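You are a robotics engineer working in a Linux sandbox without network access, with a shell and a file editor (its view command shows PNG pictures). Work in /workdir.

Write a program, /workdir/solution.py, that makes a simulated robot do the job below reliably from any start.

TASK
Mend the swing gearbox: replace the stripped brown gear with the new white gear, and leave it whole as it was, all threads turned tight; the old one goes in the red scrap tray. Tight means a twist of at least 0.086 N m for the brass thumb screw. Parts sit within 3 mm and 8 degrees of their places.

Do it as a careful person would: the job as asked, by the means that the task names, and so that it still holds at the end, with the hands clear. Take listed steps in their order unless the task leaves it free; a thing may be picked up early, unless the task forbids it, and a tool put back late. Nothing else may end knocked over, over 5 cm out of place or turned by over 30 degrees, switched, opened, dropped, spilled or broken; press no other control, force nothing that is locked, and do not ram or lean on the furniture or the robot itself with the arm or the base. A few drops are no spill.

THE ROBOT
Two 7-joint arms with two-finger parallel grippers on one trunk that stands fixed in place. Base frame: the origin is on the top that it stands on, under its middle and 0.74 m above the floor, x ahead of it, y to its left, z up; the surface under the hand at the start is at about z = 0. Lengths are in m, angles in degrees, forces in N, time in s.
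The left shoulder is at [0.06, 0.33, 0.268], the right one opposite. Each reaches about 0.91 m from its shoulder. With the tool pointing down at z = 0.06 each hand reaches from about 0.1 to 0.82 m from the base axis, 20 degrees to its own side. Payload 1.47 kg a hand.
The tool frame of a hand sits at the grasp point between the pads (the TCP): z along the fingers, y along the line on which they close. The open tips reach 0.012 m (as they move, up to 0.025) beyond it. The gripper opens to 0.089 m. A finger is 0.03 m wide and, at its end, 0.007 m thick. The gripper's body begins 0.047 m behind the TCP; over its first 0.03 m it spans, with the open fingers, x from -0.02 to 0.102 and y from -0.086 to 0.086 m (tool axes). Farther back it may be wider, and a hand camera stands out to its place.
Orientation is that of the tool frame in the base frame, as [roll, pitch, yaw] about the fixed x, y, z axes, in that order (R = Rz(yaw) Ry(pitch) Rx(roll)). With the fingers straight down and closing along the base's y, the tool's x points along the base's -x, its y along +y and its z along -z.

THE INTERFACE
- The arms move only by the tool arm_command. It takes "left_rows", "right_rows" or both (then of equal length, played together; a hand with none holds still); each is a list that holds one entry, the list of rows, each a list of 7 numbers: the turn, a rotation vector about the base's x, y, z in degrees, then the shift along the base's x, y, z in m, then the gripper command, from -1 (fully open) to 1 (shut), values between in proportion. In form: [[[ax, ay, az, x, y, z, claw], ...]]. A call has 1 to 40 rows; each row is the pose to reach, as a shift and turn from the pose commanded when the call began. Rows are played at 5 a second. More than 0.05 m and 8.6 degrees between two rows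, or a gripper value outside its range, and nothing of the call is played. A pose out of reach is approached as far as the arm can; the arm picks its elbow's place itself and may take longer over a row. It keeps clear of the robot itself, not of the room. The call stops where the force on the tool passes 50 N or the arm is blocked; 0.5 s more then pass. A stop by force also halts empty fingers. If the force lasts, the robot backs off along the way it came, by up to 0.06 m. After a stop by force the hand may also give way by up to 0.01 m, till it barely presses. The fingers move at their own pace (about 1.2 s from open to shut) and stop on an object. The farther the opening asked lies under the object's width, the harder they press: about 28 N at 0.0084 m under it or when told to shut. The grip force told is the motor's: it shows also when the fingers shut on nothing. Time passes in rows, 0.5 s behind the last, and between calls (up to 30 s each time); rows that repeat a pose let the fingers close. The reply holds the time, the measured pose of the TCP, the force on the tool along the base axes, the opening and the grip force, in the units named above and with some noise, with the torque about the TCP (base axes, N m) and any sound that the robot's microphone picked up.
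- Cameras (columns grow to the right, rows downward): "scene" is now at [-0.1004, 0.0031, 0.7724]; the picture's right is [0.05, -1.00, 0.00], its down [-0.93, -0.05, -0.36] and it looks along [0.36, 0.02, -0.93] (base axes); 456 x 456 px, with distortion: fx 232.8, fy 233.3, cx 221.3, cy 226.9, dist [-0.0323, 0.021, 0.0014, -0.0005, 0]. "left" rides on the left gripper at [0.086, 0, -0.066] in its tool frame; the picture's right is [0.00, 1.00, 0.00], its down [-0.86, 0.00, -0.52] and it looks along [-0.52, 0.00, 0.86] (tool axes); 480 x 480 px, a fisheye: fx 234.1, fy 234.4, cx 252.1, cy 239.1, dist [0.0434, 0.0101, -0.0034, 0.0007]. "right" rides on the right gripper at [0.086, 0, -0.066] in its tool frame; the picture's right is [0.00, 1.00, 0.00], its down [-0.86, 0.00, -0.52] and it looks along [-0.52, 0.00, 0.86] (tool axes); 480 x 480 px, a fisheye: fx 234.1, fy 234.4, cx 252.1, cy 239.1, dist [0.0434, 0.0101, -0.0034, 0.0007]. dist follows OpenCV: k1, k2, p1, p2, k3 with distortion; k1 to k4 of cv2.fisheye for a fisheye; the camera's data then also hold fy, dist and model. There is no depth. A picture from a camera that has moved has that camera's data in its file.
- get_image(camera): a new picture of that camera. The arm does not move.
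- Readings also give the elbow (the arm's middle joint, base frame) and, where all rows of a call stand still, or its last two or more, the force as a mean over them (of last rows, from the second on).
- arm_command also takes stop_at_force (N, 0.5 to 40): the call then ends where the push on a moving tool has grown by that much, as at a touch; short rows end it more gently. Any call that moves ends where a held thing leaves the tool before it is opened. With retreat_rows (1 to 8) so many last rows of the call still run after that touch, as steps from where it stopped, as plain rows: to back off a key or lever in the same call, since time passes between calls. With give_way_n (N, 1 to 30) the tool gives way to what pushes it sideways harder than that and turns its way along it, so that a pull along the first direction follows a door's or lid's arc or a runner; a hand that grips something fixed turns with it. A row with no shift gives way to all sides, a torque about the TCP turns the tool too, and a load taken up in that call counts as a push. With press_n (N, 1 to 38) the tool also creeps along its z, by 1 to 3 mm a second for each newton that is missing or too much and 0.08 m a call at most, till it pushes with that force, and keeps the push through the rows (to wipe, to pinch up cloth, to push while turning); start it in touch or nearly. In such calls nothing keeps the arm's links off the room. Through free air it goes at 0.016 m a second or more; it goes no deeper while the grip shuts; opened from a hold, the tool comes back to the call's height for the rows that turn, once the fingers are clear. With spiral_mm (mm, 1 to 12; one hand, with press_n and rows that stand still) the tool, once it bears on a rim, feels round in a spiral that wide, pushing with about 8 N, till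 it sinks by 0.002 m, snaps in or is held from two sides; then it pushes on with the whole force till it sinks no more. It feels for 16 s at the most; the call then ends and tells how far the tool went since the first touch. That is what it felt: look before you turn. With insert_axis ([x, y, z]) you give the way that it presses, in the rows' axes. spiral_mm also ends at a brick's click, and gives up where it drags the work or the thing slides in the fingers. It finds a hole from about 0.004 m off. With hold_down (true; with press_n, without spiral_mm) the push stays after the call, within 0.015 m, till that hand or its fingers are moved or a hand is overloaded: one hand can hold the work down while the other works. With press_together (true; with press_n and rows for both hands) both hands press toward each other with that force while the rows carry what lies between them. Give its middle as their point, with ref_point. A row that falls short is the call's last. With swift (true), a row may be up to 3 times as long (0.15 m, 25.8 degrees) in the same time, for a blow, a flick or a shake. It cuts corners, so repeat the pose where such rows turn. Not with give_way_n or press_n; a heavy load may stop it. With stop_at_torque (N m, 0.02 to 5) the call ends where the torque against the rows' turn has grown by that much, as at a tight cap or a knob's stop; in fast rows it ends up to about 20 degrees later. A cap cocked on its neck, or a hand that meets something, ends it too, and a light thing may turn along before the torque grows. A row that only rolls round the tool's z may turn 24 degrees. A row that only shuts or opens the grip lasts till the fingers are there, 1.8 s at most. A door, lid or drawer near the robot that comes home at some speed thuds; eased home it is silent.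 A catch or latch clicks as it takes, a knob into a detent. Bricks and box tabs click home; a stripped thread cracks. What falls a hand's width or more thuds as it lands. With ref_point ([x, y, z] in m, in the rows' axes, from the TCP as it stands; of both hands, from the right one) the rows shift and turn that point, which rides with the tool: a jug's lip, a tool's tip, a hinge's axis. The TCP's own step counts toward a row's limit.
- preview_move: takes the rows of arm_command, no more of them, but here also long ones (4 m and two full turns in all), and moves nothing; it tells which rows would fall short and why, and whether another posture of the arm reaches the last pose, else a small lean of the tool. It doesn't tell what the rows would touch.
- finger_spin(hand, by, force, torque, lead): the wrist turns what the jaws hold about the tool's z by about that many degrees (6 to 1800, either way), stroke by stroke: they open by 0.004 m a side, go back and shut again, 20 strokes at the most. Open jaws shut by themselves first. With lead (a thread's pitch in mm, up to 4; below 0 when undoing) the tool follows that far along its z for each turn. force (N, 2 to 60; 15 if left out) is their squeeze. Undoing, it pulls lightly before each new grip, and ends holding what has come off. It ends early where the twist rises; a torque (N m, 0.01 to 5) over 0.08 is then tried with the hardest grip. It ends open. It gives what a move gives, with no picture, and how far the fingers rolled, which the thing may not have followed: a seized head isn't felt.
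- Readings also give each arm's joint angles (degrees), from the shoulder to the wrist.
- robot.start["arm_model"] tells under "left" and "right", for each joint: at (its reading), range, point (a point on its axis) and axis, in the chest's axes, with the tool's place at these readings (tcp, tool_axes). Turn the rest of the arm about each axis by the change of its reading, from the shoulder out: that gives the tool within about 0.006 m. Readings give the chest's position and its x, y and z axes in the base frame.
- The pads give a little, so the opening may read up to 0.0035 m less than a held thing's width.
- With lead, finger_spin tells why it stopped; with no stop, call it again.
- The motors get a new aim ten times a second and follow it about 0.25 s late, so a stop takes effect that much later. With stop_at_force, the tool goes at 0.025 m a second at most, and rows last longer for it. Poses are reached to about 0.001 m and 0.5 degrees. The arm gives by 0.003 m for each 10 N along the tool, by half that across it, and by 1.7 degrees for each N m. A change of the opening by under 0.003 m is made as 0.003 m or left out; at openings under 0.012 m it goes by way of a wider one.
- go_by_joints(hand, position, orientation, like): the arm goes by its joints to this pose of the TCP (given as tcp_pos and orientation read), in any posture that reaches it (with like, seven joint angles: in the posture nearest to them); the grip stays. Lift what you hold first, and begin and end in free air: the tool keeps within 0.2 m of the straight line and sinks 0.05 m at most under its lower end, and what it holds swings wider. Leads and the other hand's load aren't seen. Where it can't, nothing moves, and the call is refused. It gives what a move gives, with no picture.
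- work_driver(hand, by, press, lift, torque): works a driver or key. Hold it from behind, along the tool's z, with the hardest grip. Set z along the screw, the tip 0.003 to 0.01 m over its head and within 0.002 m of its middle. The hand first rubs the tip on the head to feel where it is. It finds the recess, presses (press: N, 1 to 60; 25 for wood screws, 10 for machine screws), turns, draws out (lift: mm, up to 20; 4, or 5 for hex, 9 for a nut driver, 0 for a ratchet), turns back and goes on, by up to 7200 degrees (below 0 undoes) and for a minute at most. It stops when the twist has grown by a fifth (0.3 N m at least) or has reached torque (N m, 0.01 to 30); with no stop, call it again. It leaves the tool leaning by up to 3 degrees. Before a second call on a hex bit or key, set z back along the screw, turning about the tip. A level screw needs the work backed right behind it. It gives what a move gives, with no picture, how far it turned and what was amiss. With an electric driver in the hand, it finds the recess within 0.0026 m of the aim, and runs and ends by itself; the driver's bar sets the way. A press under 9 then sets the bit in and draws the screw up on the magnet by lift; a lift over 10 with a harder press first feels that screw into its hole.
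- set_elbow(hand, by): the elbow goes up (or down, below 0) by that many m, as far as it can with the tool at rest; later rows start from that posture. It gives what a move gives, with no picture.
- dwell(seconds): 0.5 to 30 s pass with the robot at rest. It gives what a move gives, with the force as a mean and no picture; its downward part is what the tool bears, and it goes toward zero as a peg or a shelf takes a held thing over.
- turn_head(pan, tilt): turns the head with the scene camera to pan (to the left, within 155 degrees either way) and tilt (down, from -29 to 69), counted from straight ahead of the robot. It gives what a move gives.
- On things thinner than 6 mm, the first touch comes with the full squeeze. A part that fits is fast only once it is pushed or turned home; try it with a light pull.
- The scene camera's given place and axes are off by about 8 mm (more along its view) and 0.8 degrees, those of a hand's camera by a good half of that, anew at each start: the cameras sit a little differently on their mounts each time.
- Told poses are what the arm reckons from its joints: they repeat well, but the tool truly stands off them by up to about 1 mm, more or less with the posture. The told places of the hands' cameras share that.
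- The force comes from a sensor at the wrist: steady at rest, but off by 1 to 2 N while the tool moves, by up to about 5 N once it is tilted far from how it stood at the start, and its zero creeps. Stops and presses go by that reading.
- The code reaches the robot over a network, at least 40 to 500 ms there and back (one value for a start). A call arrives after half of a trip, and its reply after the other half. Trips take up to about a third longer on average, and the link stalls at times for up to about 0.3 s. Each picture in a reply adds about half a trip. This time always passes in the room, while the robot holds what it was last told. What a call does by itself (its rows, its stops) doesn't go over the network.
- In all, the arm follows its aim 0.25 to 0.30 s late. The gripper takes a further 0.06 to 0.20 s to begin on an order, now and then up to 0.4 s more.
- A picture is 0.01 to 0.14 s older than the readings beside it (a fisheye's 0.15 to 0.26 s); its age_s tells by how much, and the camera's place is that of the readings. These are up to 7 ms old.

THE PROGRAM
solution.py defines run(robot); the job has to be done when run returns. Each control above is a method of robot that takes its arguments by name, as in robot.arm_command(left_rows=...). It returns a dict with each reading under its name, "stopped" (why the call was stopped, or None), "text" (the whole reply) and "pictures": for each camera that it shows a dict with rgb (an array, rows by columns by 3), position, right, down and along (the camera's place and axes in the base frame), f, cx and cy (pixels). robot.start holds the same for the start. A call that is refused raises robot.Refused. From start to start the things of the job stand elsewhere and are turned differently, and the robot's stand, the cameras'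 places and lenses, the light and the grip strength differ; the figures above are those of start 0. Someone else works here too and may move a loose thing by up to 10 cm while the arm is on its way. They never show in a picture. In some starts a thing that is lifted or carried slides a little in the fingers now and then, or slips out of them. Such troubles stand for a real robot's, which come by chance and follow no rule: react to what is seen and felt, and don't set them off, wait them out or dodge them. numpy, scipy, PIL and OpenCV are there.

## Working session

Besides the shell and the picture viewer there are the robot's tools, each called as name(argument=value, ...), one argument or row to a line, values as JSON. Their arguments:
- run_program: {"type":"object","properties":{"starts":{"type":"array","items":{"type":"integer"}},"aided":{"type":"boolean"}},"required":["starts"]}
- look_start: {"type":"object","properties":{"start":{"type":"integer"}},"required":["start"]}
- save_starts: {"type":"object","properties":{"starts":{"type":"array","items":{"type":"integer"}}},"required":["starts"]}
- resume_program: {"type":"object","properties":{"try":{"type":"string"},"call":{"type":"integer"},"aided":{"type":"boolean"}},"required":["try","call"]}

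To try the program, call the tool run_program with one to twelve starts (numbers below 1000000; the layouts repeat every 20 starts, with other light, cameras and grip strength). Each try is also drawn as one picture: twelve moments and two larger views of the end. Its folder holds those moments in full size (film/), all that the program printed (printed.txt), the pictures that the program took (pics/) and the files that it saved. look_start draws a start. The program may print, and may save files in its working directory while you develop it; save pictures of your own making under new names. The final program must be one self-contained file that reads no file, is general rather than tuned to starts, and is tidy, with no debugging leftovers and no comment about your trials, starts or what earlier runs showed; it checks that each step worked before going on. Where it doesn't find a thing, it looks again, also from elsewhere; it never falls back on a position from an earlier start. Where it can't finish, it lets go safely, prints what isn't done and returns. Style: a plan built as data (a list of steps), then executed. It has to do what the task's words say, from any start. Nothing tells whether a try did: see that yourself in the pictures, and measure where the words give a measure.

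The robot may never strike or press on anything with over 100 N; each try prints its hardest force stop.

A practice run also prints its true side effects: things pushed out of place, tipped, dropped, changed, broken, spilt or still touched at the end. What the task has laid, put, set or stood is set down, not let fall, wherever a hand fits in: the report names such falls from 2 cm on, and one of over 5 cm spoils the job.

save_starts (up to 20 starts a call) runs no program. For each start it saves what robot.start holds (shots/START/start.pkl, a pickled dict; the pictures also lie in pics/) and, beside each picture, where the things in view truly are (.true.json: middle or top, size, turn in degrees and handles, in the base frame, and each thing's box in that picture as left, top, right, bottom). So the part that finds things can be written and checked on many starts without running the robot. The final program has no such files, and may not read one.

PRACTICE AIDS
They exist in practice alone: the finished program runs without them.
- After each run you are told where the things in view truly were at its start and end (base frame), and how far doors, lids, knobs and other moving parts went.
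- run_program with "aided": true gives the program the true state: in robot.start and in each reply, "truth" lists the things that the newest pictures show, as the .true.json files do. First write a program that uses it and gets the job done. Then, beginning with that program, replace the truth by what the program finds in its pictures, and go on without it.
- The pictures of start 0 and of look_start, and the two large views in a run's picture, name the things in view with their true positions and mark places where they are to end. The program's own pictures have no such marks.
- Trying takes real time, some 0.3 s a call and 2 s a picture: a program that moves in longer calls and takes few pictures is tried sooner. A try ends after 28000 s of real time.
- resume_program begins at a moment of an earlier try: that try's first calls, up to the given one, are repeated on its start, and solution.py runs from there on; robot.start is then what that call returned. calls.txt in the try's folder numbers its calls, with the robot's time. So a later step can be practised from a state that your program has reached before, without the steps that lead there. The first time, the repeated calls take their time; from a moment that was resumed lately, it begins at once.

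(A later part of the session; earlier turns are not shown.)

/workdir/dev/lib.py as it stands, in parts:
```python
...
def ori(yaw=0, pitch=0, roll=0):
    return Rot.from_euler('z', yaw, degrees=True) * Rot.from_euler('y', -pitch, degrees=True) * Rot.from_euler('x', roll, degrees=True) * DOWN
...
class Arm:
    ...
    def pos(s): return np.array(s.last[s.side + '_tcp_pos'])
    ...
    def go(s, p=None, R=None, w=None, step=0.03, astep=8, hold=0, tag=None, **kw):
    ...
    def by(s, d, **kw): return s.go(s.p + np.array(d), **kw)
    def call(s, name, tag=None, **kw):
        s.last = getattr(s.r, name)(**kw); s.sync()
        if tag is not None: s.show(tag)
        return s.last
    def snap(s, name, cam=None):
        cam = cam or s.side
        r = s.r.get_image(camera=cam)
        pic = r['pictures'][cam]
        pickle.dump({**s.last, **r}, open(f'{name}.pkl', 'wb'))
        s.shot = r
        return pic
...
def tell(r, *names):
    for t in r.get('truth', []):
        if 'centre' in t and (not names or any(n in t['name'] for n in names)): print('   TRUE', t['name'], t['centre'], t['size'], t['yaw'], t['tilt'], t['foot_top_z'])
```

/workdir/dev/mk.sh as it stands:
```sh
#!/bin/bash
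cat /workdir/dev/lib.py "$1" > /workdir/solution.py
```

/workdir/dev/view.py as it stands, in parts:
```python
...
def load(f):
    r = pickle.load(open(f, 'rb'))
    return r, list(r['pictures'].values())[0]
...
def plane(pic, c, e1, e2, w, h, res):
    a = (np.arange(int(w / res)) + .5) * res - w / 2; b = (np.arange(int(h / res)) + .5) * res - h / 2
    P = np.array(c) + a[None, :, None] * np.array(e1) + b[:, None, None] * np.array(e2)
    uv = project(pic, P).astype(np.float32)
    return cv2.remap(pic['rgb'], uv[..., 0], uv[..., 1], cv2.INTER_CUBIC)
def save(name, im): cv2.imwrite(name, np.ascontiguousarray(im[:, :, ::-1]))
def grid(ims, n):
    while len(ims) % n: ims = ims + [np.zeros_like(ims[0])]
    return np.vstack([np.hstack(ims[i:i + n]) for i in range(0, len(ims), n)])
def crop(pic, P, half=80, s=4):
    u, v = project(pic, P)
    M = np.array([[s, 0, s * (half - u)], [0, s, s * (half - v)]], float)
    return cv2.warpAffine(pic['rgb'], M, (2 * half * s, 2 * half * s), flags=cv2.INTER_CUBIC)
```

View /workdir/v/a.png

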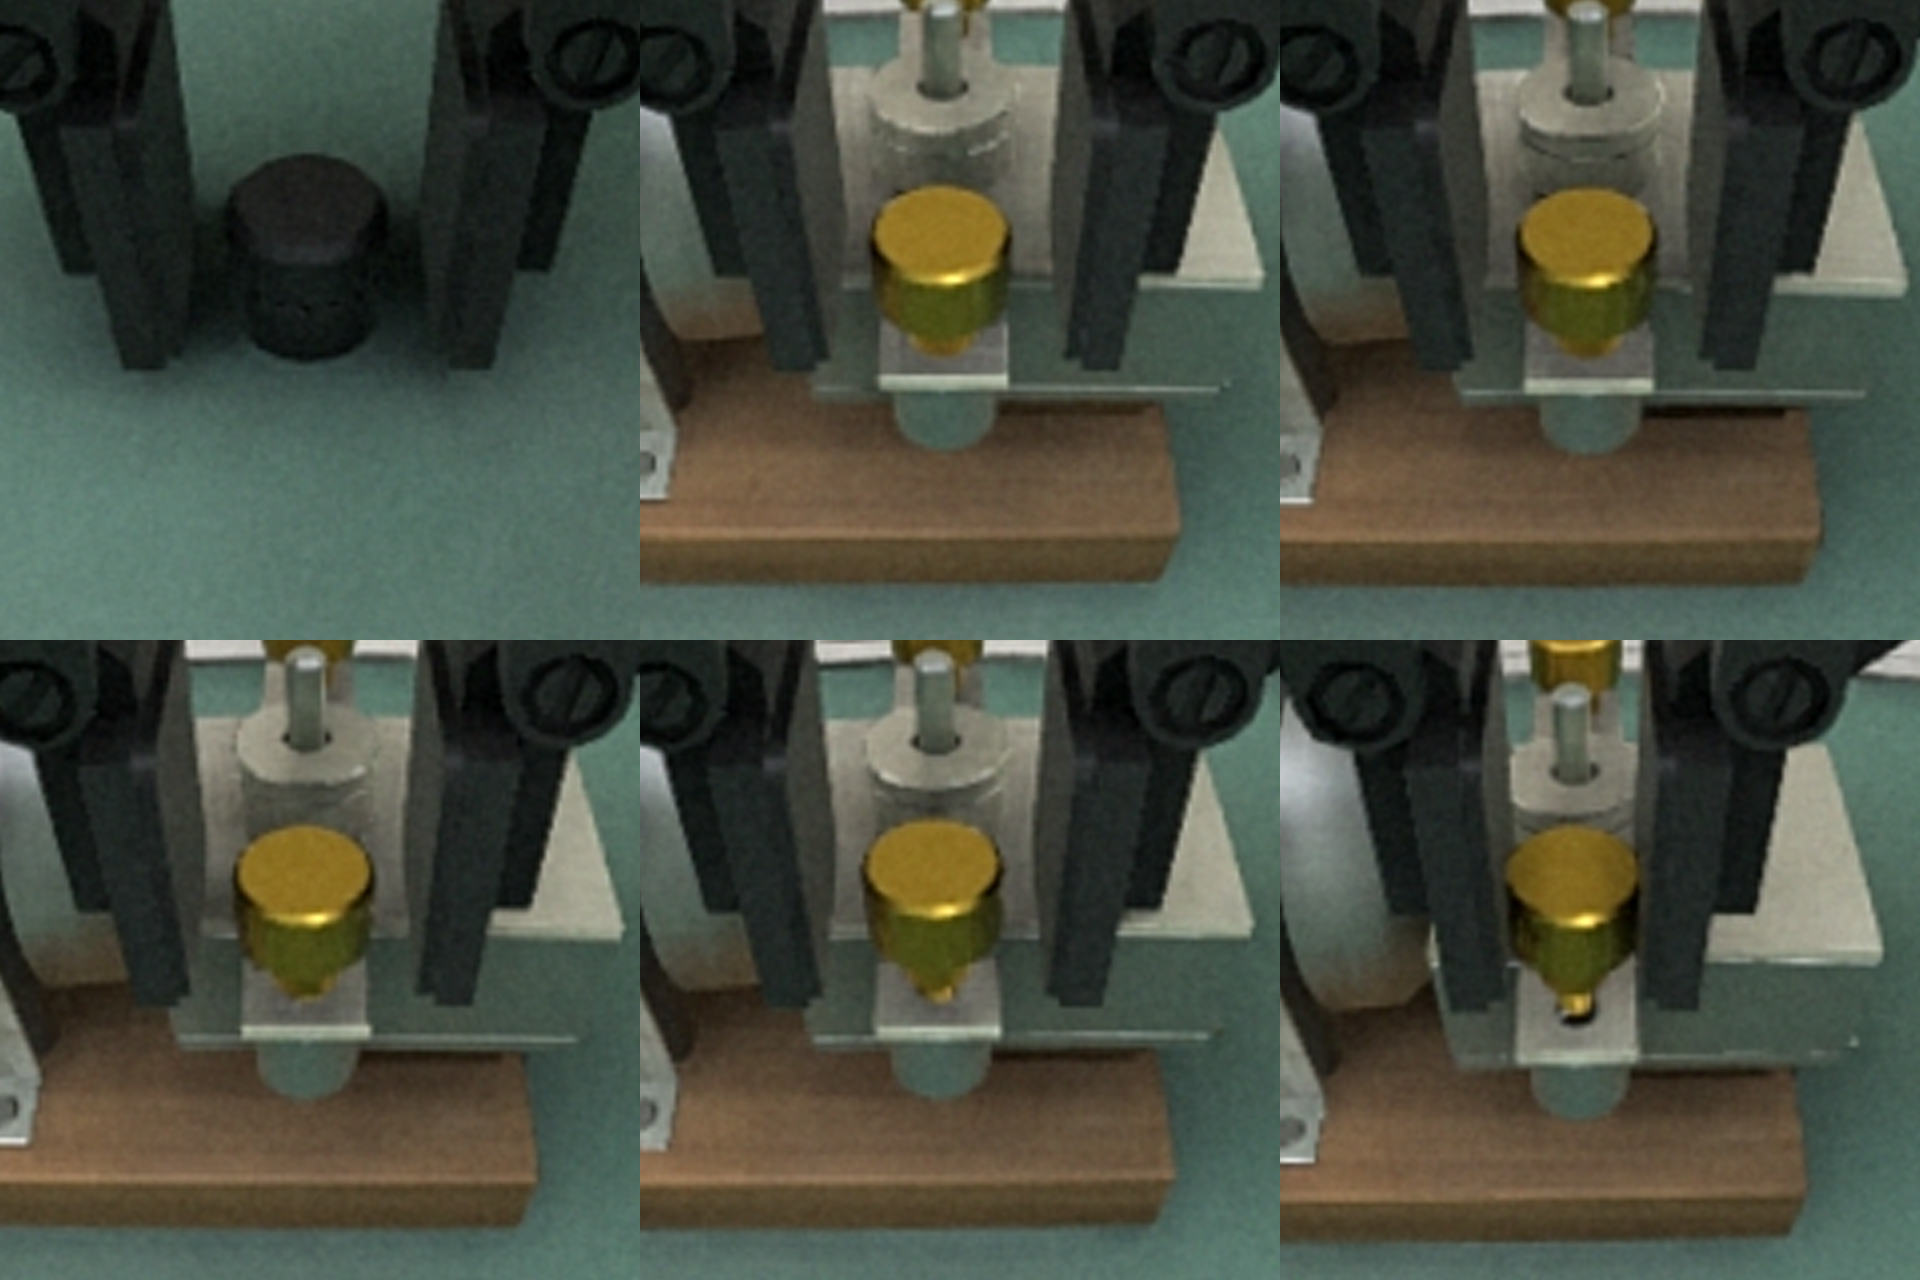

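```bash
cd /workdir; tail -3 runs/004_start5/calls.txt; cat > dev/e4.py <<'E'
def run(robot):
    robot.start = robot.dwell(seconds=0.5); A = Arm(robot, 'right')
    A.c = 1
    k = np.array([0.323, -0.02, 0.105]); b = np.array([0.368, -0.255, 0.018])
    A.by([0, 0, 0.04]); A.go(R=ori(0)); A.snap('held')
    A.go([b[0], b[1] + 0.02, 0.16])
    A.go([b[0], b[1] + 0.02, 0.09], hold=1, tag='over'); A.snap('blk0'); tell(A.shot, 'thumb')
    A.go([b[0], b[1] + 0.02, 0.066], hold=1, tag='over'); A.snap('blk1'); tell(A.shot, 'thumb')
    A.go([b[0] - 0.03, b[1] + 0.0, 0.066], hold=1, tag='over'); A.snap('blk2')
    A.go([b[0], b[1] + 0.02, 0.066], hold=1, tag='over')
    A.by([0, 0, -0.02], step=0.001, stop_at_force=2, tag='touch'); A.snap('blk3'); tell(A.shot, 'thumb', 'block')
E
dev/mk.sh dev/e4.py
```

```text
69 275.4 s get_image
70 306.5 s finger_spin
71 306.8 s get_image
```

resume_program(
  try="004_start5",
  call=70,
  aided=true,
)

```text
start 5: the program ran to its end; ended at 327 s after 14 calls; force stops 0; side effects: none; picture: runs/005_start5/film.png
truly, at the start (base frame, m): white gear middle [0.145, -0.019, 0.013], turned 167.0 degrees; cream gearbox cover middle [0.323, -0.033, 0.081], turned -90.0 degrees; brass thumb screw middle [0.283, -0.02, 0.081], turned -90.0 degrees; brass thumb screw middle [0.363, -0.02, 0.081], turned -90.0 degrees; black swing knob middle [0.323, -0.02, 0.105], turned -90.0 degrees; red scrap tray top [0.303, 0.235, 0.004], turned -90.0 degrees; leaflet middle [0.588, 0.051, 0.133], turned -88.0 degrees; red scrap tray middle [0.303, 0.235, 0.012], turned -90.0 degrees; screw block middle [0.368, -0.255, 0.009], turned -90.0 degrees; black dimmer knob middle [0.353, 0.395, 0.008], turned -90.0 degrees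; cream fan regulator middle [0.273, 0.425, 0.02], turned -90.0 degrees; blue regulator knob middle [0.353, 0.455, 0.008], turned -55.0 degrees
truly, at the end (base frame, m): white gear middle [0.145, -0.019, 0.013], turned 167.0 degrees; cream gearbox cover middle [0.323, -0.033, 0.081], turned -90.0 degrees; brass thumb screw middle [0.307, -0.154, 0.007], turned -80.0 degrees; brass thumb screw middle [0.363, -0.02, 0.081], turned -90.0 degrees; black swing knob middle [0.249, -0.169, 0.01], turned -90.0 degrees; red scrap tray top [0.303, 0.235, 0.004], turned -90.0 degrees; screw block middle [0.368, -0.255, 0.009], turned -90.0 degrees; cream fan regulator middle [0.273, 0.425, 0.02], turned -90.0 degrees; black dimmer knob middle [0.353, 0.395, 0.008], turned -90.0 degrees; white socket module middle [0.273, 0.51, 0.015], turned -90.0 degrees; blue regulator knob middle [0.353, 0.455, 0.008], turned -55.0 degrees; grey dimmer module middle [0.353, 0.52, 0.02], turned -90.0 degrees; leaflet middle [0.588, 0.051, 0.133], turned -88.0 degrees; red scrap tray middle [0.303, 0.235, 0.012], turned -90.0 degrees; fan switchboard middle [0.333, 0.7, 0.023], turned -90.0 degrees
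over t 314.9 cmd [ 0.368 -0.235  0.09 ] pos [ 0.3676 -0.2356  0.0898] [179.7, 0.0, 179.9] F [ 0.4 -0.3  0.4] T [0.05 0.04 0.02] w 0.0 gf 23.0 []
   TRUE brass thumb screw [0.307, -0.154, 0.007] [0.018, 0.018, 0.028] -80.0 67 [-0.01, 0.024]
   TRUE brass thumb screw [0.363, -0.02, 0.081] [0.018, 0.018, 0.028] -90.0 0 [0.067, 0.095]
over t 316.8 cmd [ 0.368 -0.235  0.066] pos [ 0.3682 -0.2353  0.0666] [179.7, 0.1, 179.8] F [ 0.4 -0.1  0.4] T [0.03 0.03 0.01] w 0.0 gf 22.7 []
   TRUE brass thumb screw [0.307, -0.154, 0.007] [0.018, 0.018, 0.028] -80.0 67 [-0.01, 0.024]
   TRUE brass thumb screw [0.363, -0.02, 0.081] [0.018, 0.018, 0.028] -90.0 0 [0.067, 0.095]
over t 318.8 cmd [ 0.338 -0.255  0.066] pos [ 0.3376 -0.2552  0.0659] [179.7, 0.1, 179.8] F [ 0.4 -0.5  0.2] T [0.09 0.04 0.02] w 0.0 gf 22.7 []
over t 320.8 cmd [ 0.368 -0.235  0.066] pos [ 0.3679 -0.2349  0.0658] [179.7, 0.1, 179.9] F [ 0.2 -0.1  0.5] T [0.01 0.03 0.02] w 0.0 gf 22.9 []
touch t 325.9 cmd [ 0.368 -0.235  0.046] pos [ 0.3678 -0.2351  0.0459] [179.7, 0.1, 179.9] F [ 0.1 -0.2  0.6] T [0.04 0.   0.02] w 0.0 gf 23.2 []
   TRUE brass thumb screw [0.307, -0.154, 0.007] [0.018, 0.018, 0.028] -80.0 67 [-0.01, 0.024]
   TRUE brass thumb screw [0.363, -0.02, 0.081] [0.018, 0.018, 0.028] -90.0 0 [0.067, 0.095]
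   TRUE screw block [0.368, -0.255, 0.009] [0.08, 0.04, 0.018] -90.0 0 [0.0, 0.018]
```

```bash
cd /workdir; python3 - <<'E'
import sys; sys.path.insert(0,'dev')
from view import *
ims=[]
for n in ('held','blk0','blk1','blk2','blk3'):
    r,p=load(f'runs/005_start5/{n}.pkl')
    ims.append(crop(p,p['position']+[0.086,0,-0.11],80,4)[::-1,::-1])
r,p=load(f'runs/005_start5/blk2.pkl')
ims.append(plane(p,[0.368,-0.255,0.018],[0,-1,0],[-1,0,0],0.128,0.128,0.0002)[:640,:640])
save('v/a.png',grid(ims,3))
E
```

```text
(no output)
```

View /workdir/v/a.png

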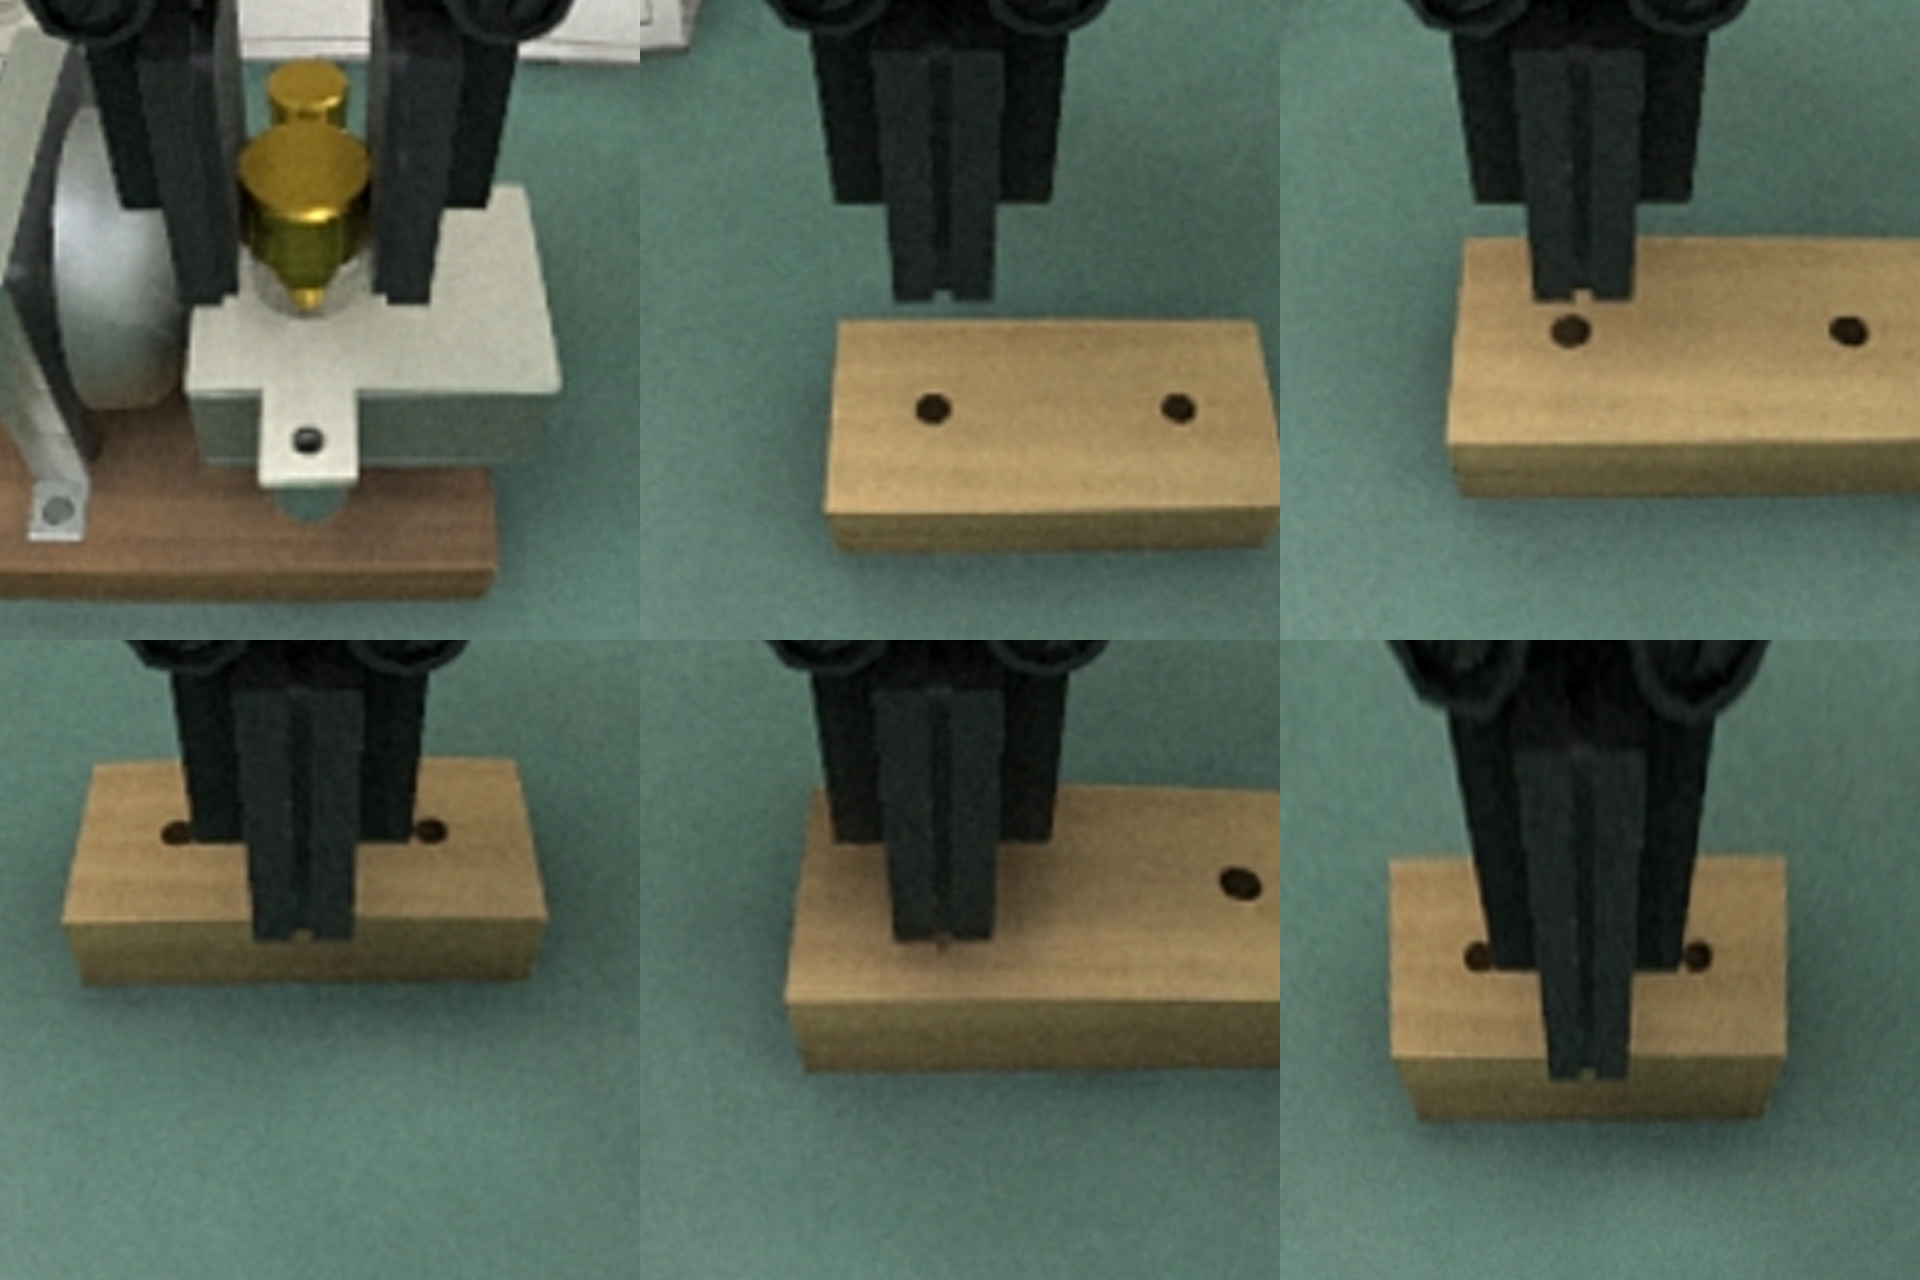

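```bash
cd /workdir; cat runs/005_start5/calls.txt | tail -15;  cat > dev/e4.py <<'E'
def run(robot):
    robot.start = robot.dwell(seconds=0.5); A = Arm(robot, 'right')
    A.c = 1
    k = np.array([0.323, -0.02, 0.105]); b = np.array([0.368, -0.255, 0.018])
    A.by([0, 0, 0.04], tag='up'); A.go(R=ori(0), tag='rot'); A.snap('held'); tell(A.shot, 'thumb')
    A.go([b[0], b[1] + 0.02, 0.16], tag='carry'); print(A.last['text']); print(A.last.keys())
    A.snap('after'); tell(A.shot, 'thumb')
    A.go([0.307, -0.154, 0.07], w=0.05, tag='see'); A.snap('lying'); tell(A.shot, 'thumb')
    A.go(R=ori(-90), tag='see'); A.snap('lying2'); tell(A.shot, 'thumb')
E
dev/mk.sh dev/e4.py
```

```text
70 306.5 s finger_spin
71 307.8 s dwell
72 309.2 s arm_command
73 310.3 s arm_command
74 310.6 s get_image
75 313.2 s arm_command
76 314.9 s arm_command
77 315.3 s get_image
78 316.8 s arm_command
79 317.1 s get_image
80 318.8 s arm_command
81 319.1 s get_image
82 320.8 s arm_command
83 325.9 s arm_command
84 326.3 s get_image
```

resume_program(
  try="004_start5",
  call=70,
  aided=true,
)

```text
start 5: the program ran to its end; ended at 321 s after 10 calls; force stops 0; side effects: none; picture: runs/006_start5/film.png
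truly, at the start (base frame, m): white gear middle [0.145, -0.019, 0.013], turned 167.0 degrees; cream gearbox cover middle [0.323, -0.033, 0.081], turned -90.0 degrees; brass thumb screw middle [0.283, -0.02, 0.081], turned -90.0 degrees; brass thumb screw middle [0.363, -0.02, 0.081], turned -90.0 degrees; black swing knob middle [0.323, -0.02, 0.105], turned -90.0 degrees; red scrap tray top [0.303, 0.235, 0.004], turned -90.0 degrees; leaflet middle [0.588, 0.051, 0.133], turned -88.0 degrees; red scrap tray middle [0.303, 0.235, 0.012], turned -90.0 degrees; screw block middle [0.368, -0.255, 0.009], turned -90.0 degrees; black dimmer knob middle [0.353, 0.395, 0.008], turned -90.0 degrees; cream fan regulator middle [0.273, 0.425, 0.02], turned -90.0 degrees; blue regulator knob middle [0.353, 0.455, 0.008], turned -55.0 degrees
truly, at the end (base frame, m): white gear middle [0.145, -0.019, 0.013], turned 167.0 degrees; cream gearbox cover middle [0.323, -0.033, 0.081], turned -90.0 degrees; brass thumb screw middle [0.374, -0.157, 0.007], turned -41.0 degrees; brass thumb screw middle [0.363, -0.02, 0.081], turned -90.0 degrees; black swing knob middle [0.249, -0.169, 0.01], turned -90.0 degrees; red scrap tray top [0.303, 0.235, 0.004], turned -90.0 degrees; screw block middle [0.368, -0.255, 0.009], turned -90.0 degrees; cream fan regulator middle [0.273, 0.425, 0.02], turned -90.0 degrees; leaflet middle [0.588, 0.051, 0.133], turned -88.0 degrees; black dimmer knob middle [0.353, 0.395, 0.008], turned -90.0 degrees; white socket module middle [0.273, 0.51, 0.015], turned -90.0 degrees; blue regulator knob middle [0.353, 0.455, 0.008], turned -55.0 degrees; grey dimmer module middle [0.353, 0.52, 0.02], turned -90.0 degrees; red scrap tray middle [0.303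, 0.235, 0.012], turned -90.0 degrees; fan switchboard middle [0.333, 0.7, 0.023], turned -90.0 degrees
2 []
   TRUE brass thumb screw [0.283, -0.02, 0.131] [0.018, 0.018, 0.028] -91.0 1 [0.116, 0.145]
   TRUE brass thumb screw [0.363, -0.02, 0.081] [0.018, 0.018, 0.028] -90.0 0 [0.067, 0.095]
carry t 313.4 cmd [ 0.368 -0.235  0.16 ] pos [ 0.368  -0.2354  0.1602] [179.8, 0.1, 179.9] F [ 0.2 -0.2  0.1] T [0.04 0.01 0.01] w 0.0179 gf 27.3 []
t: 313.4
left_tcp_pos: [0.2996, 0.4198, 0.35]
left_orientation: [180.0, 0.0, -180.0]
left_wrist_force: [-0.1, -0.3, -0.3]
left_wrist_torque: [0.05, -0.02, 0.0]
left_grip_width: 0.0888
left_gripper_force: 0.0
left_joint angles: [48.1, -62.0, -34.1, 130.0, -30.8, 105.0, -158.3]
left_elbow: [-0.077, 0.5271, 0.444]
right_tcp_pos: [0.368, -0.2354, 0.1602]
right_orientation: [179.8, 0.1, 179.9]
right_wrist_force: [0.2, -0.2, 0.1]
right_wrist_torque: [0.04, 0.01, 0.01]
right_grip_width: 0.0179
right_gripper_force: 27.3
right_joint angles: [25.0, -24.4, -8.0, 152.2, -4.0, 51.9, -159.6]
right_elbow: [-0.0041, -0.3681, 0.5559]
right joints allow a turn about the tool's z of: [360.0, -60.0]
chest position: [0.0, -0.0001, 0.268]
chest axes: [[1.0, 0.0, 0.0], [0.0, 1.0, 0.0], [0.0, 0.0, 1.0]]
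head pan, tilt: [8.4, 62.1]
dict_keys(['stopped', 'text', 't', 'left_tcp_pos', 'left_orientation', 'left_wrist_force', 'left_wrist_torque', 'left_grip_width', 'left_gripper_force', 'left_joint angles', 'left_elbow', 'right_tcp_pos', 'right_orientation', 'right_wrist_force', 'right_wrist_torque', 'right_grip_width', 'right_gripper_force', 'right_joint angles', 'right_elbow', "right joints allow a turn about the tool's z of", 'chest position', 'chest axes', 'head pan, tilt', 'truth', 'pictures'])
   TRUE brass thumb screw [0.369, -0.235, 0.133] [0.018, 0.018, 0.028] -91.0 1 [0.118, 0.147]
   TRUE brass thumb screw [0.363, -0.02, 0.081] [0.018, 0.018, 0.028] -90.0 0 [0.067, 0.095]
see t 315.9 cmd [ 0.307 -0.154  0.07 ] pos [ 0.3073 -0.154   0.0699] [-179.9, 0.0, 179.9] F [ 0.4 -0.2  0.4] T [0.05 0.05 0.01] w 0.0497 gf 0.0 ['heard: thud']
   TRUE brass thumb screw [0.374, -0.157, 0.007] [0.018, 0.018, 0.028] -41.0 67 [-0.01, 0.024]
   TRUE brass thumb screw [0.363, -0.02, 0.081] [0.018, 0.018, 0.028] -90.0 0 [0.067, 0.095]
see t 319.8 cmd [ 0.307 -0.154  0.07 ] pos [ 0.3072 -0.1545  0.0703] [-179.9, 0.1, 90.1] F [ 0.1 -0.2  0.4] T [0.04 0.   0.01] w 0.0497 gf 0.0 []
   TRUE brass thumb screw [0.374, -0.157, 0.007] [0.018, 0.018, 0.028] -41.0 67 [-0.01, 0.024]
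   TRUE brass thumb screw [0.363, -0.02, 0.081] [0.018, 0.018, 0.028] -90.0 0 [0.067, 0.095]
```

```bash
cd /workdir; head -8 runs/006_start5/printed.txt; python3 - <<'E'
import sys; sys.path.insert(0,'dev')
from view import *
ims=[]
for n in ('after','lying','lying2'):
    r,p=load(f'runs/006_start5/{n}.pkl')
    ims.append(crop(p,p['position']+p['along']*0.1,80,4)[::-1,::-1])
save('v/a.png',grid(ims,3))
E
```

```text
up t 309.2 cmd [ 0.2818 -0.0205  0.1583] pos [ 0.2816 -0.0206  0.1588] [178.9, 0.0, 179.9] F [ 0.1 -0.4  0. ] T [0.07 0.01 0.01] w 0.0179 gf 28.4 []
rot t 310.3 cmd [ 0.2818 -0.0205  0.1583] pos [ 0.2818 -0.0204  0.1585] [179.9, 0.2, 179.9] F [ 0.1 -0.5  0.1] T [0.09 0.   0.01] w 0.0179 gf 28.2 []
   TRUE brass thumb screw [0.283, -0.02, 0.131] [0.018, 0.018, 0.028] -91.0 1 [0.116, 0.145]
   TRUE brass thumb screw [0.363, -0.02, 0.081] [0.018, 0.018, 0.028] -90.0 0 [0.067, 0.095]
carry t 313.4 cmd [ 0.368 -0.235  0.16 ] pos [ 0.368  -0.2354  0.1602] [179.8, 0.1, 179.9] F [ 0.2 -0.2  0.1] T [0.04 0.01 0.01] w 0.0179 gf 27.3 []
t: 313.4
left_tcp_pos: [0.2996, 0.4198, 0.35]
left_orientation: [180.0, 0.0, -180.0]
```

View /workdir/v/a.png

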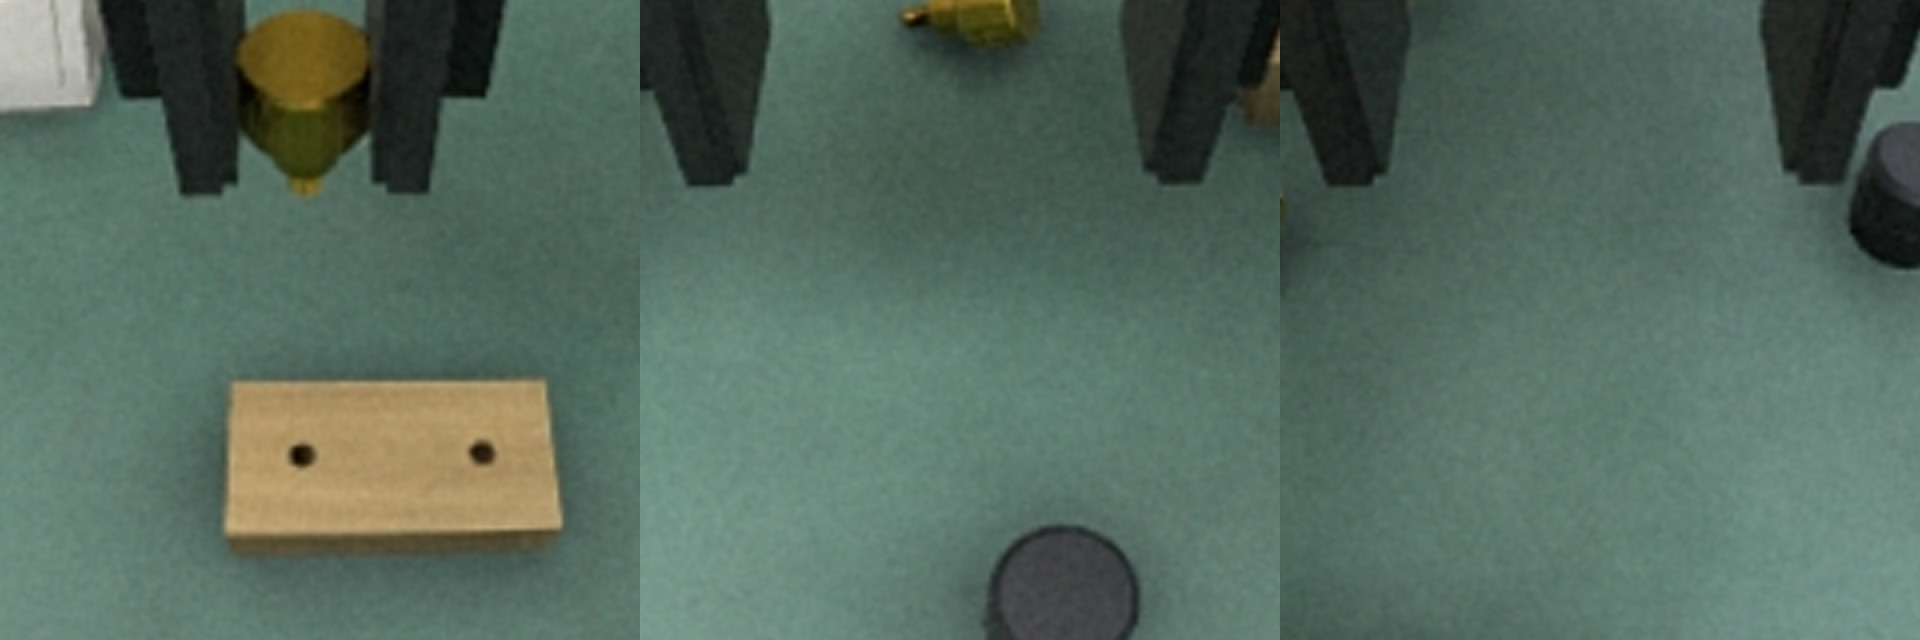

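```bash
cd /workdir; tail -10 runs/006_start5/calls.txt; cat > dev/e5.py <<'E'
def run(robot):
    robot.start = robot.dwell(seconds=0.5); A = Arm(robot, 'right')
    A.c = 1
    k = np.array([0.323, -0.02, 0.105]); b = np.array([0.368, -0.255, 0.018])
    def park(dy, n):
        A.go([b[0] - 0.0008, b[1] + dy, 0.066], hold=1, tag='over'); A.snap(n + '1'); tell(A.shot, 'thumb')
        A.by([0, 0, -0.02], step=0.001, stop_at_force=2, tag='touch'); A.snap(n + '2'); tell(A.shot, 'thumb', 'block')
        if A.pos[2] > 0.056:
            A.go(hold=2, press_n=8, spiral_mm=3, tag='spiral'); A.snap(n + '3'); tell(A.shot, 'thumb', 'block')
        A.go(w=0.03, hold=2, tag='open')
        A.by([0, 0, 0.03]); A.snap(n + '4'); tell(A.shot, 'thumb', 'block')
        A.go([*A.p[:2], 0.16])
    park(0.02, 'a')
    s = k + [0.04, 0, 0]
    A.go([s[0], s[1], 0.16], ori(0), w=0.03)
    A.go([s[0], s[1], 0.084 + 0.0253], step=0.01, hold=1, tag='down'); A.snap('s0')
    for i in range(3):
        A.call('finger_spin', tag='spin', hand='right', by=-1800, force=20, lead=-0.7)
        print(A.last['right_joint angles'])
        A.snap(f's{i+1}'); tell(A.shot, 'thumb')
        if A.width < 0.0195: break
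    A.c = 1
    A.by([0, 0, 0.035], tag='up'); A.go([b[0], b[1] - 0.02, 0.15], ori(0), tag='carry')
    if A.width < 0.01: return
    park(-0.02, 'b')
    A.go([k[0], k[1], 0.16], ori(0), w=0.036); A.snap('c0')
    A.go([k[0], k[1], 0.077 + 0.0253], step=0.01, hold=1, tag='down'); A.snap('c1')
    A.go(w=0, hold=1, tag='grip'); A.snap('c2')
    A.by([0, 0, 0.01], step=0.002, tag='lift');  A.by([0, 0, 0.04], step=0.005, tag='lift'); A.snap('c3'); tell(A.shot)
    A.go([0.23, -0.10, 0.15], tag='carry'); A.snap('c4'); tell(A.shot, 'cover')
E
dev/mk.sh dev/e5.py
```

```text
71 307.8 s dwell
72 309.2 s arm_command
73 310.3 s arm_command
74 310.6 s get_image
75 313.4 s arm_command
76 313.8 s get_image
77 315.9 s arm_command
78 316.3 s get_image
79 319.8 s arm_command
80 320.2 s get_image
```

resume_program(
  try="006_start5",
  call=75,
  aided=true,
)

```text
start 5: the program ran to its end; ended at 552 s after 41 calls; force stops 0; side effects: gb cover is still touched; picture: runs/007_start5/film.png
truly, at the start (base frame, m): white gear middle [0.145, -0.019, 0.013], turned 167.0 degrees; cream gearbox cover middle [0.323, -0.033, 0.081], turned -90.0 degrees; brass thumb screw middle [0.283, -0.02, 0.081], turned -90.0 degrees; brass thumb screw middle [0.363, -0.02, 0.081], turned -90.0 degrees; black swing knob middle [0.323, -0.02, 0.105], turned -90.0 degrees; red scrap tray top [0.303, 0.235, 0.004], turned -90.0 degrees; leaflet middle [0.588, 0.051, 0.133], turned -88.0 degrees; red scrap tray middle [0.303, 0.235, 0.012], turned -90.0 degrees; screw block middle [0.368, -0.255, 0.009], turned -90.0 degrees; black dimmer knob middle [0.353, 0.395, 0.008], turned -90.0 degrees; cream fan regulator middle [0.273, 0.425, 0.02], turned -90.0 degrees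; blue regulator knob middle [0.353, 0.455, 0.008], turned -55.0 degrees
truly, at the end (base frame, m): black crank gear middle [0.323, -0.045, 0.055], turned -90.0 degrees; white gear middle [0.145, -0.019, 0.013], turned 167.0 degrees; cream gearbox cover middle [0.23, -0.113, 0.129], turned -90.0 degrees; brass thumb screw middle [0.366, -0.232, 0.024], turned -103.0 degrees; brass thumb screw middle [0.368, -0.276, 0.024], turned -102.0 degrees; black swing knob middle [0.249, -0.169, 0.01], turned -90.0 degrees; stripped brown gear middle [0.323, -0.02, 0.069], turned -90.0 degrees; red scrap tray top [0.303, 0.235, 0.004], turned -90.0 degrees; screw block middle [0.367, -0.254, 0.009], turned -89.0 degrees; cream fan regulator middle [0.273, 0.425, 0.02], turned -90.0 degrees; black dimmer knob middle [0.353, 0.395, 0.008], turned -90.0 degrees; white socket module middle [0.273, 0.51, 0.015], turned -90.0 degrees; blue regulator knob middle [0.353, 0.455, 0.008], turned -55.0 degrees; grey dimmer module middle [0.353, 0.52, 0.02], turned -90.0 degrees; red scrap tray middle [0.303, 0.235, 0.012], turned -90.0 degrees; leaflet middle [0.588, 0.051, 0.133], turned -88.0 degrees
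2] w 0.0296 gf 0.1 []
   TRUE brass thumb screw [0.366, -0.232, 0.024] [0.018, 0.018, 0.028] -103.0 0 [0.01, 0.038]
   TRUE brass thumb screw [0.368, -0.276, 0.024] [0.018, 0.018, 0.028] -102.0 0 [0.01, 0.038]
   TRUE screw block [0.367, -0.254, 0.009] [0.08, 0.04, 0.018] -89.0 0 [0.0, 0.018]
down t 541.9 cmd [ 0.323  -0.02    0.1023] pos [ 0.3228 -0.0205  0.1033] [179.9, 0.0, -179.9] F [-1.4 -2.8  4.1] T [ 0.21 -0.09  0.05] w 0.0352 gf 0.1 []
grip t 544.3 cmd [ 0.323  -0.02    0.1023] pos [ 0.3228 -0.0204  0.1022] [179.9, 0.0, -179.9] F [-0.4 -0.6  0.7] T [ 0.11 -0.08  0.01] w 0.0231 gf 28.2 []
lift t 546.7 cmd [ 0.323  -0.02    0.1123] pos [ 0.3233 -0.0205  0.1123] [179.9, 0.0, -179.9] F [-0.4 -0.7  0.4] T [ 0.13 -0.07  0.01] w 0.0231 gf 28.2 []
lift t 549.2 cmd [ 0.323  -0.02    0.1523] pos [ 0.3229 -0.0203  0.1526] [179.9, 0.0, -179.9] F [-0.5 -0.6  0.4] T [ 0.1  -0.09  0.02] w 0.0231 gf 28.2 []
   TRUE black crank gear [0.323, -0.045, 0.055] [0.034, 0.034, 0.018] -90.0 0 [0.046, 0.064]
   TRUE white gear [0.145, -0.019, 0.013] [0.025, 0.025, 0.026] 167.0 0 [0.0, 0.026]
   TRUE cream gearbox cover [0.323, -0.033, 0.131] [0.074, 0.096, 0.017] -90.0 0 [0.123, 0.14]
   TRUE brass thumb screw [0.366, -0.232, 0.024] [0.018, 0.018, 0.028] -103.0 0 [0.01, 0.038]
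   TRUE brass thumb screw [0.368, -0.276, 0.024] [0.018, 0.018, 0.028] -102.0 0 [0.01, 0.038]
   TRUE black swing knob [0.249, -0.169, 0.01] [0.02, 0.02, 0.02] -90.0 0 [0.0, 0.02]
   TRUE stripped brown gear [0.323, -0.02, 0.069] [0.025, 0.025, 0.026] -90.0 0 [0.056, 0.082]
   TRUE leaflet [0.588, 0.051, 0.133] [0.42, 0.193, 0.265] -88.0 0 [0.0, 0.265]
   TRUE screw block [0.367, -0.254, 0.009] [0.08, 0.04, 0.018] -89.0 0 [0.0, 0.018]
   TRUE red scrap tray [0.303, 0.235, 0.012] [0.1, 0.08, 0.024] -90.0 0 [0.0, 0.024]
   TRUE cream fan regulator [0.273, 0.425, 0.02] [0.046, 0.045, 0.04] -90.0 0 [0.0, 0.04]
   TRUE black dimmer knob [0.353, 0.395, 0.008] [0.018, 0.018, 0.016] -90.0 0 [0.0, 0.016]
   TRUE white socket module [0.273, 0.51, 0.015] [0.046, 0.045, 0.03] -90.0 0 [0.0, 0.03]
   TRUE blue regulator knob [0.353, 0.455, 0.008] [0.029, 0.029, 0.016] -55.0 0 [0.0, 0.016]
   TRUE grey dimmer module [0.353, 0.52, 0.02] [0.023, 0.045, 0.04] -90.0 0 [0.0, 0.04]
carry t 551.6 cmd [ 0.23 -0.1   0.15] pos [ 0.2297 -0.1002  0.1499] [179.8, 0.0, -179.9] F [-0.2 -0.3  0.4] T [ 0.06 -0.05  0.01] w 0.0231 gf 27.8 []
   TRUE cream gearbox cover [0.23, -0.113, 0.129] [0.074, 0.096, 0.017] -90.0 0 [0.12, 0.137]
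```

```bash
cd /workdir; cat runs/007_start5/printed.txt | cut -c1-330 | head -40
```

```text
over t 316.7 cmd [ 0.3672 -0.235   0.066 ] pos [ 0.3666 -0.2351  0.0658] [179.9, -0.1, 179.9] F [ 0.4 -0.2  0.1] T [0.03 0.05 0.02] w 0.0175 gf 28.0 []
   TRUE brass thumb screw [0.367, -0.235, 0.038] [0.018, 0.018, 0.028] -103.0 1 [0.024, 0.052]
   TRUE brass thumb screw [0.363, -0.02, 0.081] [0.018, 0.018, 0.028] -90.0 0 [0.067, 0.095]
touch t 319.9 cmd [ 0.3678 -0.2349  0.0598] pos [ 0.3678 -0.2349  0.0598] [179.9, -0.1, 179.9] F [ 0.2 -0.3  0.7] T [0.06 0.02 0.02] w 0.0175 gf 27.6 ["stopped in row 9 (right hand): the force on the tool changed by as much as was asked; the commanded pose now lies on the row's line, as far along as the tool got"]
   TRUE brass thumb screw [0.368, -0.235, 0.032] [0.018, 0.018, 0.028] -103.0 1 [0.018, 0.046]
   TRUE brass thumb screw [0.363, -0.02, 0.081] [0.018, 0.018, 0.028] -90.0 0 [0.067, 0.095]
   TRUE screw block [0.368, -0.255, 0.009] [0.08, 0.04, 0.018] -90.0 0 [0.0, 0.018]
spiral t 325.6 cmd [ 0.3655 -0.2323  0.0515] pos [ 0.3655 -0.2323  0.0515] [179.8, -0.1, -180.0] F [ 0.1 -0.6  1.3] T [0.04 0.06 0.01] w 0.0175 gf 27.9 ['the right tool went since the first touch: [-0.0023, 0.0027, -0.0082]', 'stopped in row 3 (right hand): it sank and bears again, or is held from two sides; the commanded pose i
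   TRUE brass thumb screw [0.366, -0.232, 0.024] [0.018, 0.018, 0.028] -103.0 0 [0.01, 0.038]
   TRUE brass thumb screw [0.363, -0.02, 0.081] [0.018, 0.018, 0.028] -90.0 0 [0.067, 0.095]
   TRUE screw block [0.367, -0.254, 0.009] [0.08, 0.04, 0.018] -89.0 0 [0.0, 0.018]
open t 328.0 cmd [ 0.3655 -0.2323  0.0515] pos [ 0.3658 -0.2321  0.0514] [179.8, -0.1, -180.0] F [ 0.2 -0.3  0.5] T [0.05 0.03 0.01] w 0.0296 gf 0.1 []
   TRUE brass thumb screw [0.366, -0.232, 0.024] [0.018, 0.018, 0.028] -103.0 0 [0.01, 0.038]
   TRUE brass thumb screw [0.363, -0.02, 0.081] [0.018, 0.018, 0.028] -90.0 0 [0.067, 0.095]
   TRUE screw block [0.367, -0.254, 0.009] [0.08, 0.04, 0.018] -89.0 0 [0.0, 0.018]
down t 336.0 cmd [ 0.363  -0.02    0.1093] pos [ 0.3634 -0.0198  0.1089] [179.9, -0.1, 180.0] F [ 0.2 -0.2  0.6] T [0.04 0.02 0.01] w 0.0296 gf 0.0 []
spin t 411.3 cmd [ 0.3623 -0.0201  0.111 ] pos [ 0.3623 -0.0201  0.111 ] [179.2, -0.5, -160.1] F [ 0.1 -0.3  0.7] T [ 0.05 -0.01  0.01] w 0.0276 gf 0.0 ['fingers rolled: -920.0', 'strokes: 6']
[22.4, 3.5, 22.9, 134.2, -0.6, 42.7, -154.2]
   TRUE brass thumb screw [0.366, -0.232, 0.024] [0.018, 0.018, 0.028] -103.0 0 [0.01, 0.038]
   TRUE brass thumb screw [0.363, -0.02, 0.083] [0.018, 0.018, 0.028] 110.0 0 [0.069, 0.097]
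spin t 486.3 cmd [ 0.3621 -0.0198  0.1127] pos [ 0.3621 -0.0198  0.1127] [-180.0, -1.1, -159.9] F [ 0.  -0.7  0.6] T [ 0.12 -0.03  0.02] w 0.0276 gf 0.1 ['fingers rolled: -900.0', 'strokes: 6']
[18.4, 3.9, 27.3, 133.3, -2.0, 44.3, -153.1]
   TRUE brass thumb screw [0.366, -0.232, 0.024] [0.018, 0.018, 0.028] -103.0 0 [0.01, 0.038]
   TRUE brass thumb screw [0.363, -0.02, 0.085] [0.018, 0.018, 0.028] -71.0 0 [0.071, 0.099]
spin t 517.9 cmd [ 0.3627 -0.019   0.1178] pos [ 0.3627 -0.019   0.1178] [-179.9, -0.7, -159.8] F [ 0.1 -0.6  0.4] T [ 0.11 -0.02  0.02] w 0.0179 gf 27.8 ['fingers rolled: -360.0', 'strokes: 3', 'stopped: it has come off its thread and is still held']
[17.6, 3.3, 28.2, 133.0, -1.9, 44.8, -153.0]
   TRUE brass thumb screw [0.366, -0.232, 0.024] [0.018, 0.018, 0.028] -103.0 0 [0.01, 0.038]
   TRUE brass thumb screw [0.363, -0.02, 0.09] [0.018, 0.018, 0.028] -72.0 2 [0.076, 0.105]
up t 519.7 cmd [ 0.3627 -0.019   0.1528] pos [ 0.3623 -0.0195  0.1533] [-179.9, -0.8, -159.8] F [-0.1 -0.5  0.2] T [ 0.09 -0.05  0.02] w 0.0175 gf 28.1 []
carry t 523.2 cmd [ 0.368 -0.275  0.15 ] pos [ 0.3679 -0.2748  0.1502] [180.0, -0.1, -179.9] F [-0.4 -0.8  0.5] T [ 0.13 -0.09  0.01] w 0.0175 gf 28.0 []
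over t 525.8 cmd [ 0.3672 -0.275   0.066 ] pos [ 0.3677 -0.2751  0.0666] [180.0, -0.1, -179.9] F [-0.5 -0.8  0.6] T [ 0.14 -0.09  0.01] w 0.0175 gf 27.4 []
   TRUE brass thumb screw [0.366, -0.232, 0.024] [0.018, 0.018, 0.028] -103.0 0 [0.01, 0.038]
   TRUE brass thumb screw [0.368, -0.276, 0.039] [0.018, 0.018, 0.028] -102.0 1 [0.025, 0.053]
touch t 530.7 cmd [ 0.3676 -0.2751  0.0514] pos [ 0.3676 -0.2751  0.0514] [180.0, -0.1, -179.9] F [-0.2 -0.6  0.9] T [ 0.1  -0.05  0.02] w 0.0175 gf 28.0 ["stopped in row 18 (right hand): the force on the tool changed by as much as was asked; the commanded pose now lies on the row's line, as far along as the tool got"]
   TRUE brass thumb screw [0.366, -0.232, 0.024] [0.018, 0.018, 0.028] -103.0 0 [0.01, 0.038]
   TRUE brass thumb screw [0.368, -0.276, 0.024] [0.018, 0.018, 0.028] -102.0 1 [0.01, 0.038]
   TRUE screw block [0.367, -0.254, 0.009] [0.08, 0.04, 0.018] -89.0 0 [0.0, 0.018]
open t 533.1 cmd [ 0.3676 -0.2751  0.0514] pos [ 0.3676 -0.2751  0.0513] [180.0, -0.1, -179.9] F [-0.2 -0.6  0.6] T [ 0.1  -0.05  0.02] w 0.0296 gf 0.1 []
   TRUE brass thumb screw [0.366, -0.232, 0.024] [0.018, 0.018, 0.028] -103.0 0 [0.01, 0.038]
   TRUE brass thumb screw [0.368, -0.276, 0.024] [0.018, 0.018, 0.028] -102.0 0 [0.01, 0.038]
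```

```bash
cd /workdir; python3 - <<'E'
import sys; sys.path.insert(0,'dev')
from view import *
ims=[]
for n in ('a1','b4','c0','c1','c3','c4'):
    r,p=load(f'runs/007_start5/{n}.pkl')
    ims.append(crop(p,p['position']+[0.086,0,-0.12],110,3)[::-1,::-1])
save('v/a.png',grid(ims,3))
E
tail -3 runs/007_start5/calls.txt
```

```text
114 549.5 s get_image
115 551.6 s arm_command
116 552.0 s get_image
```

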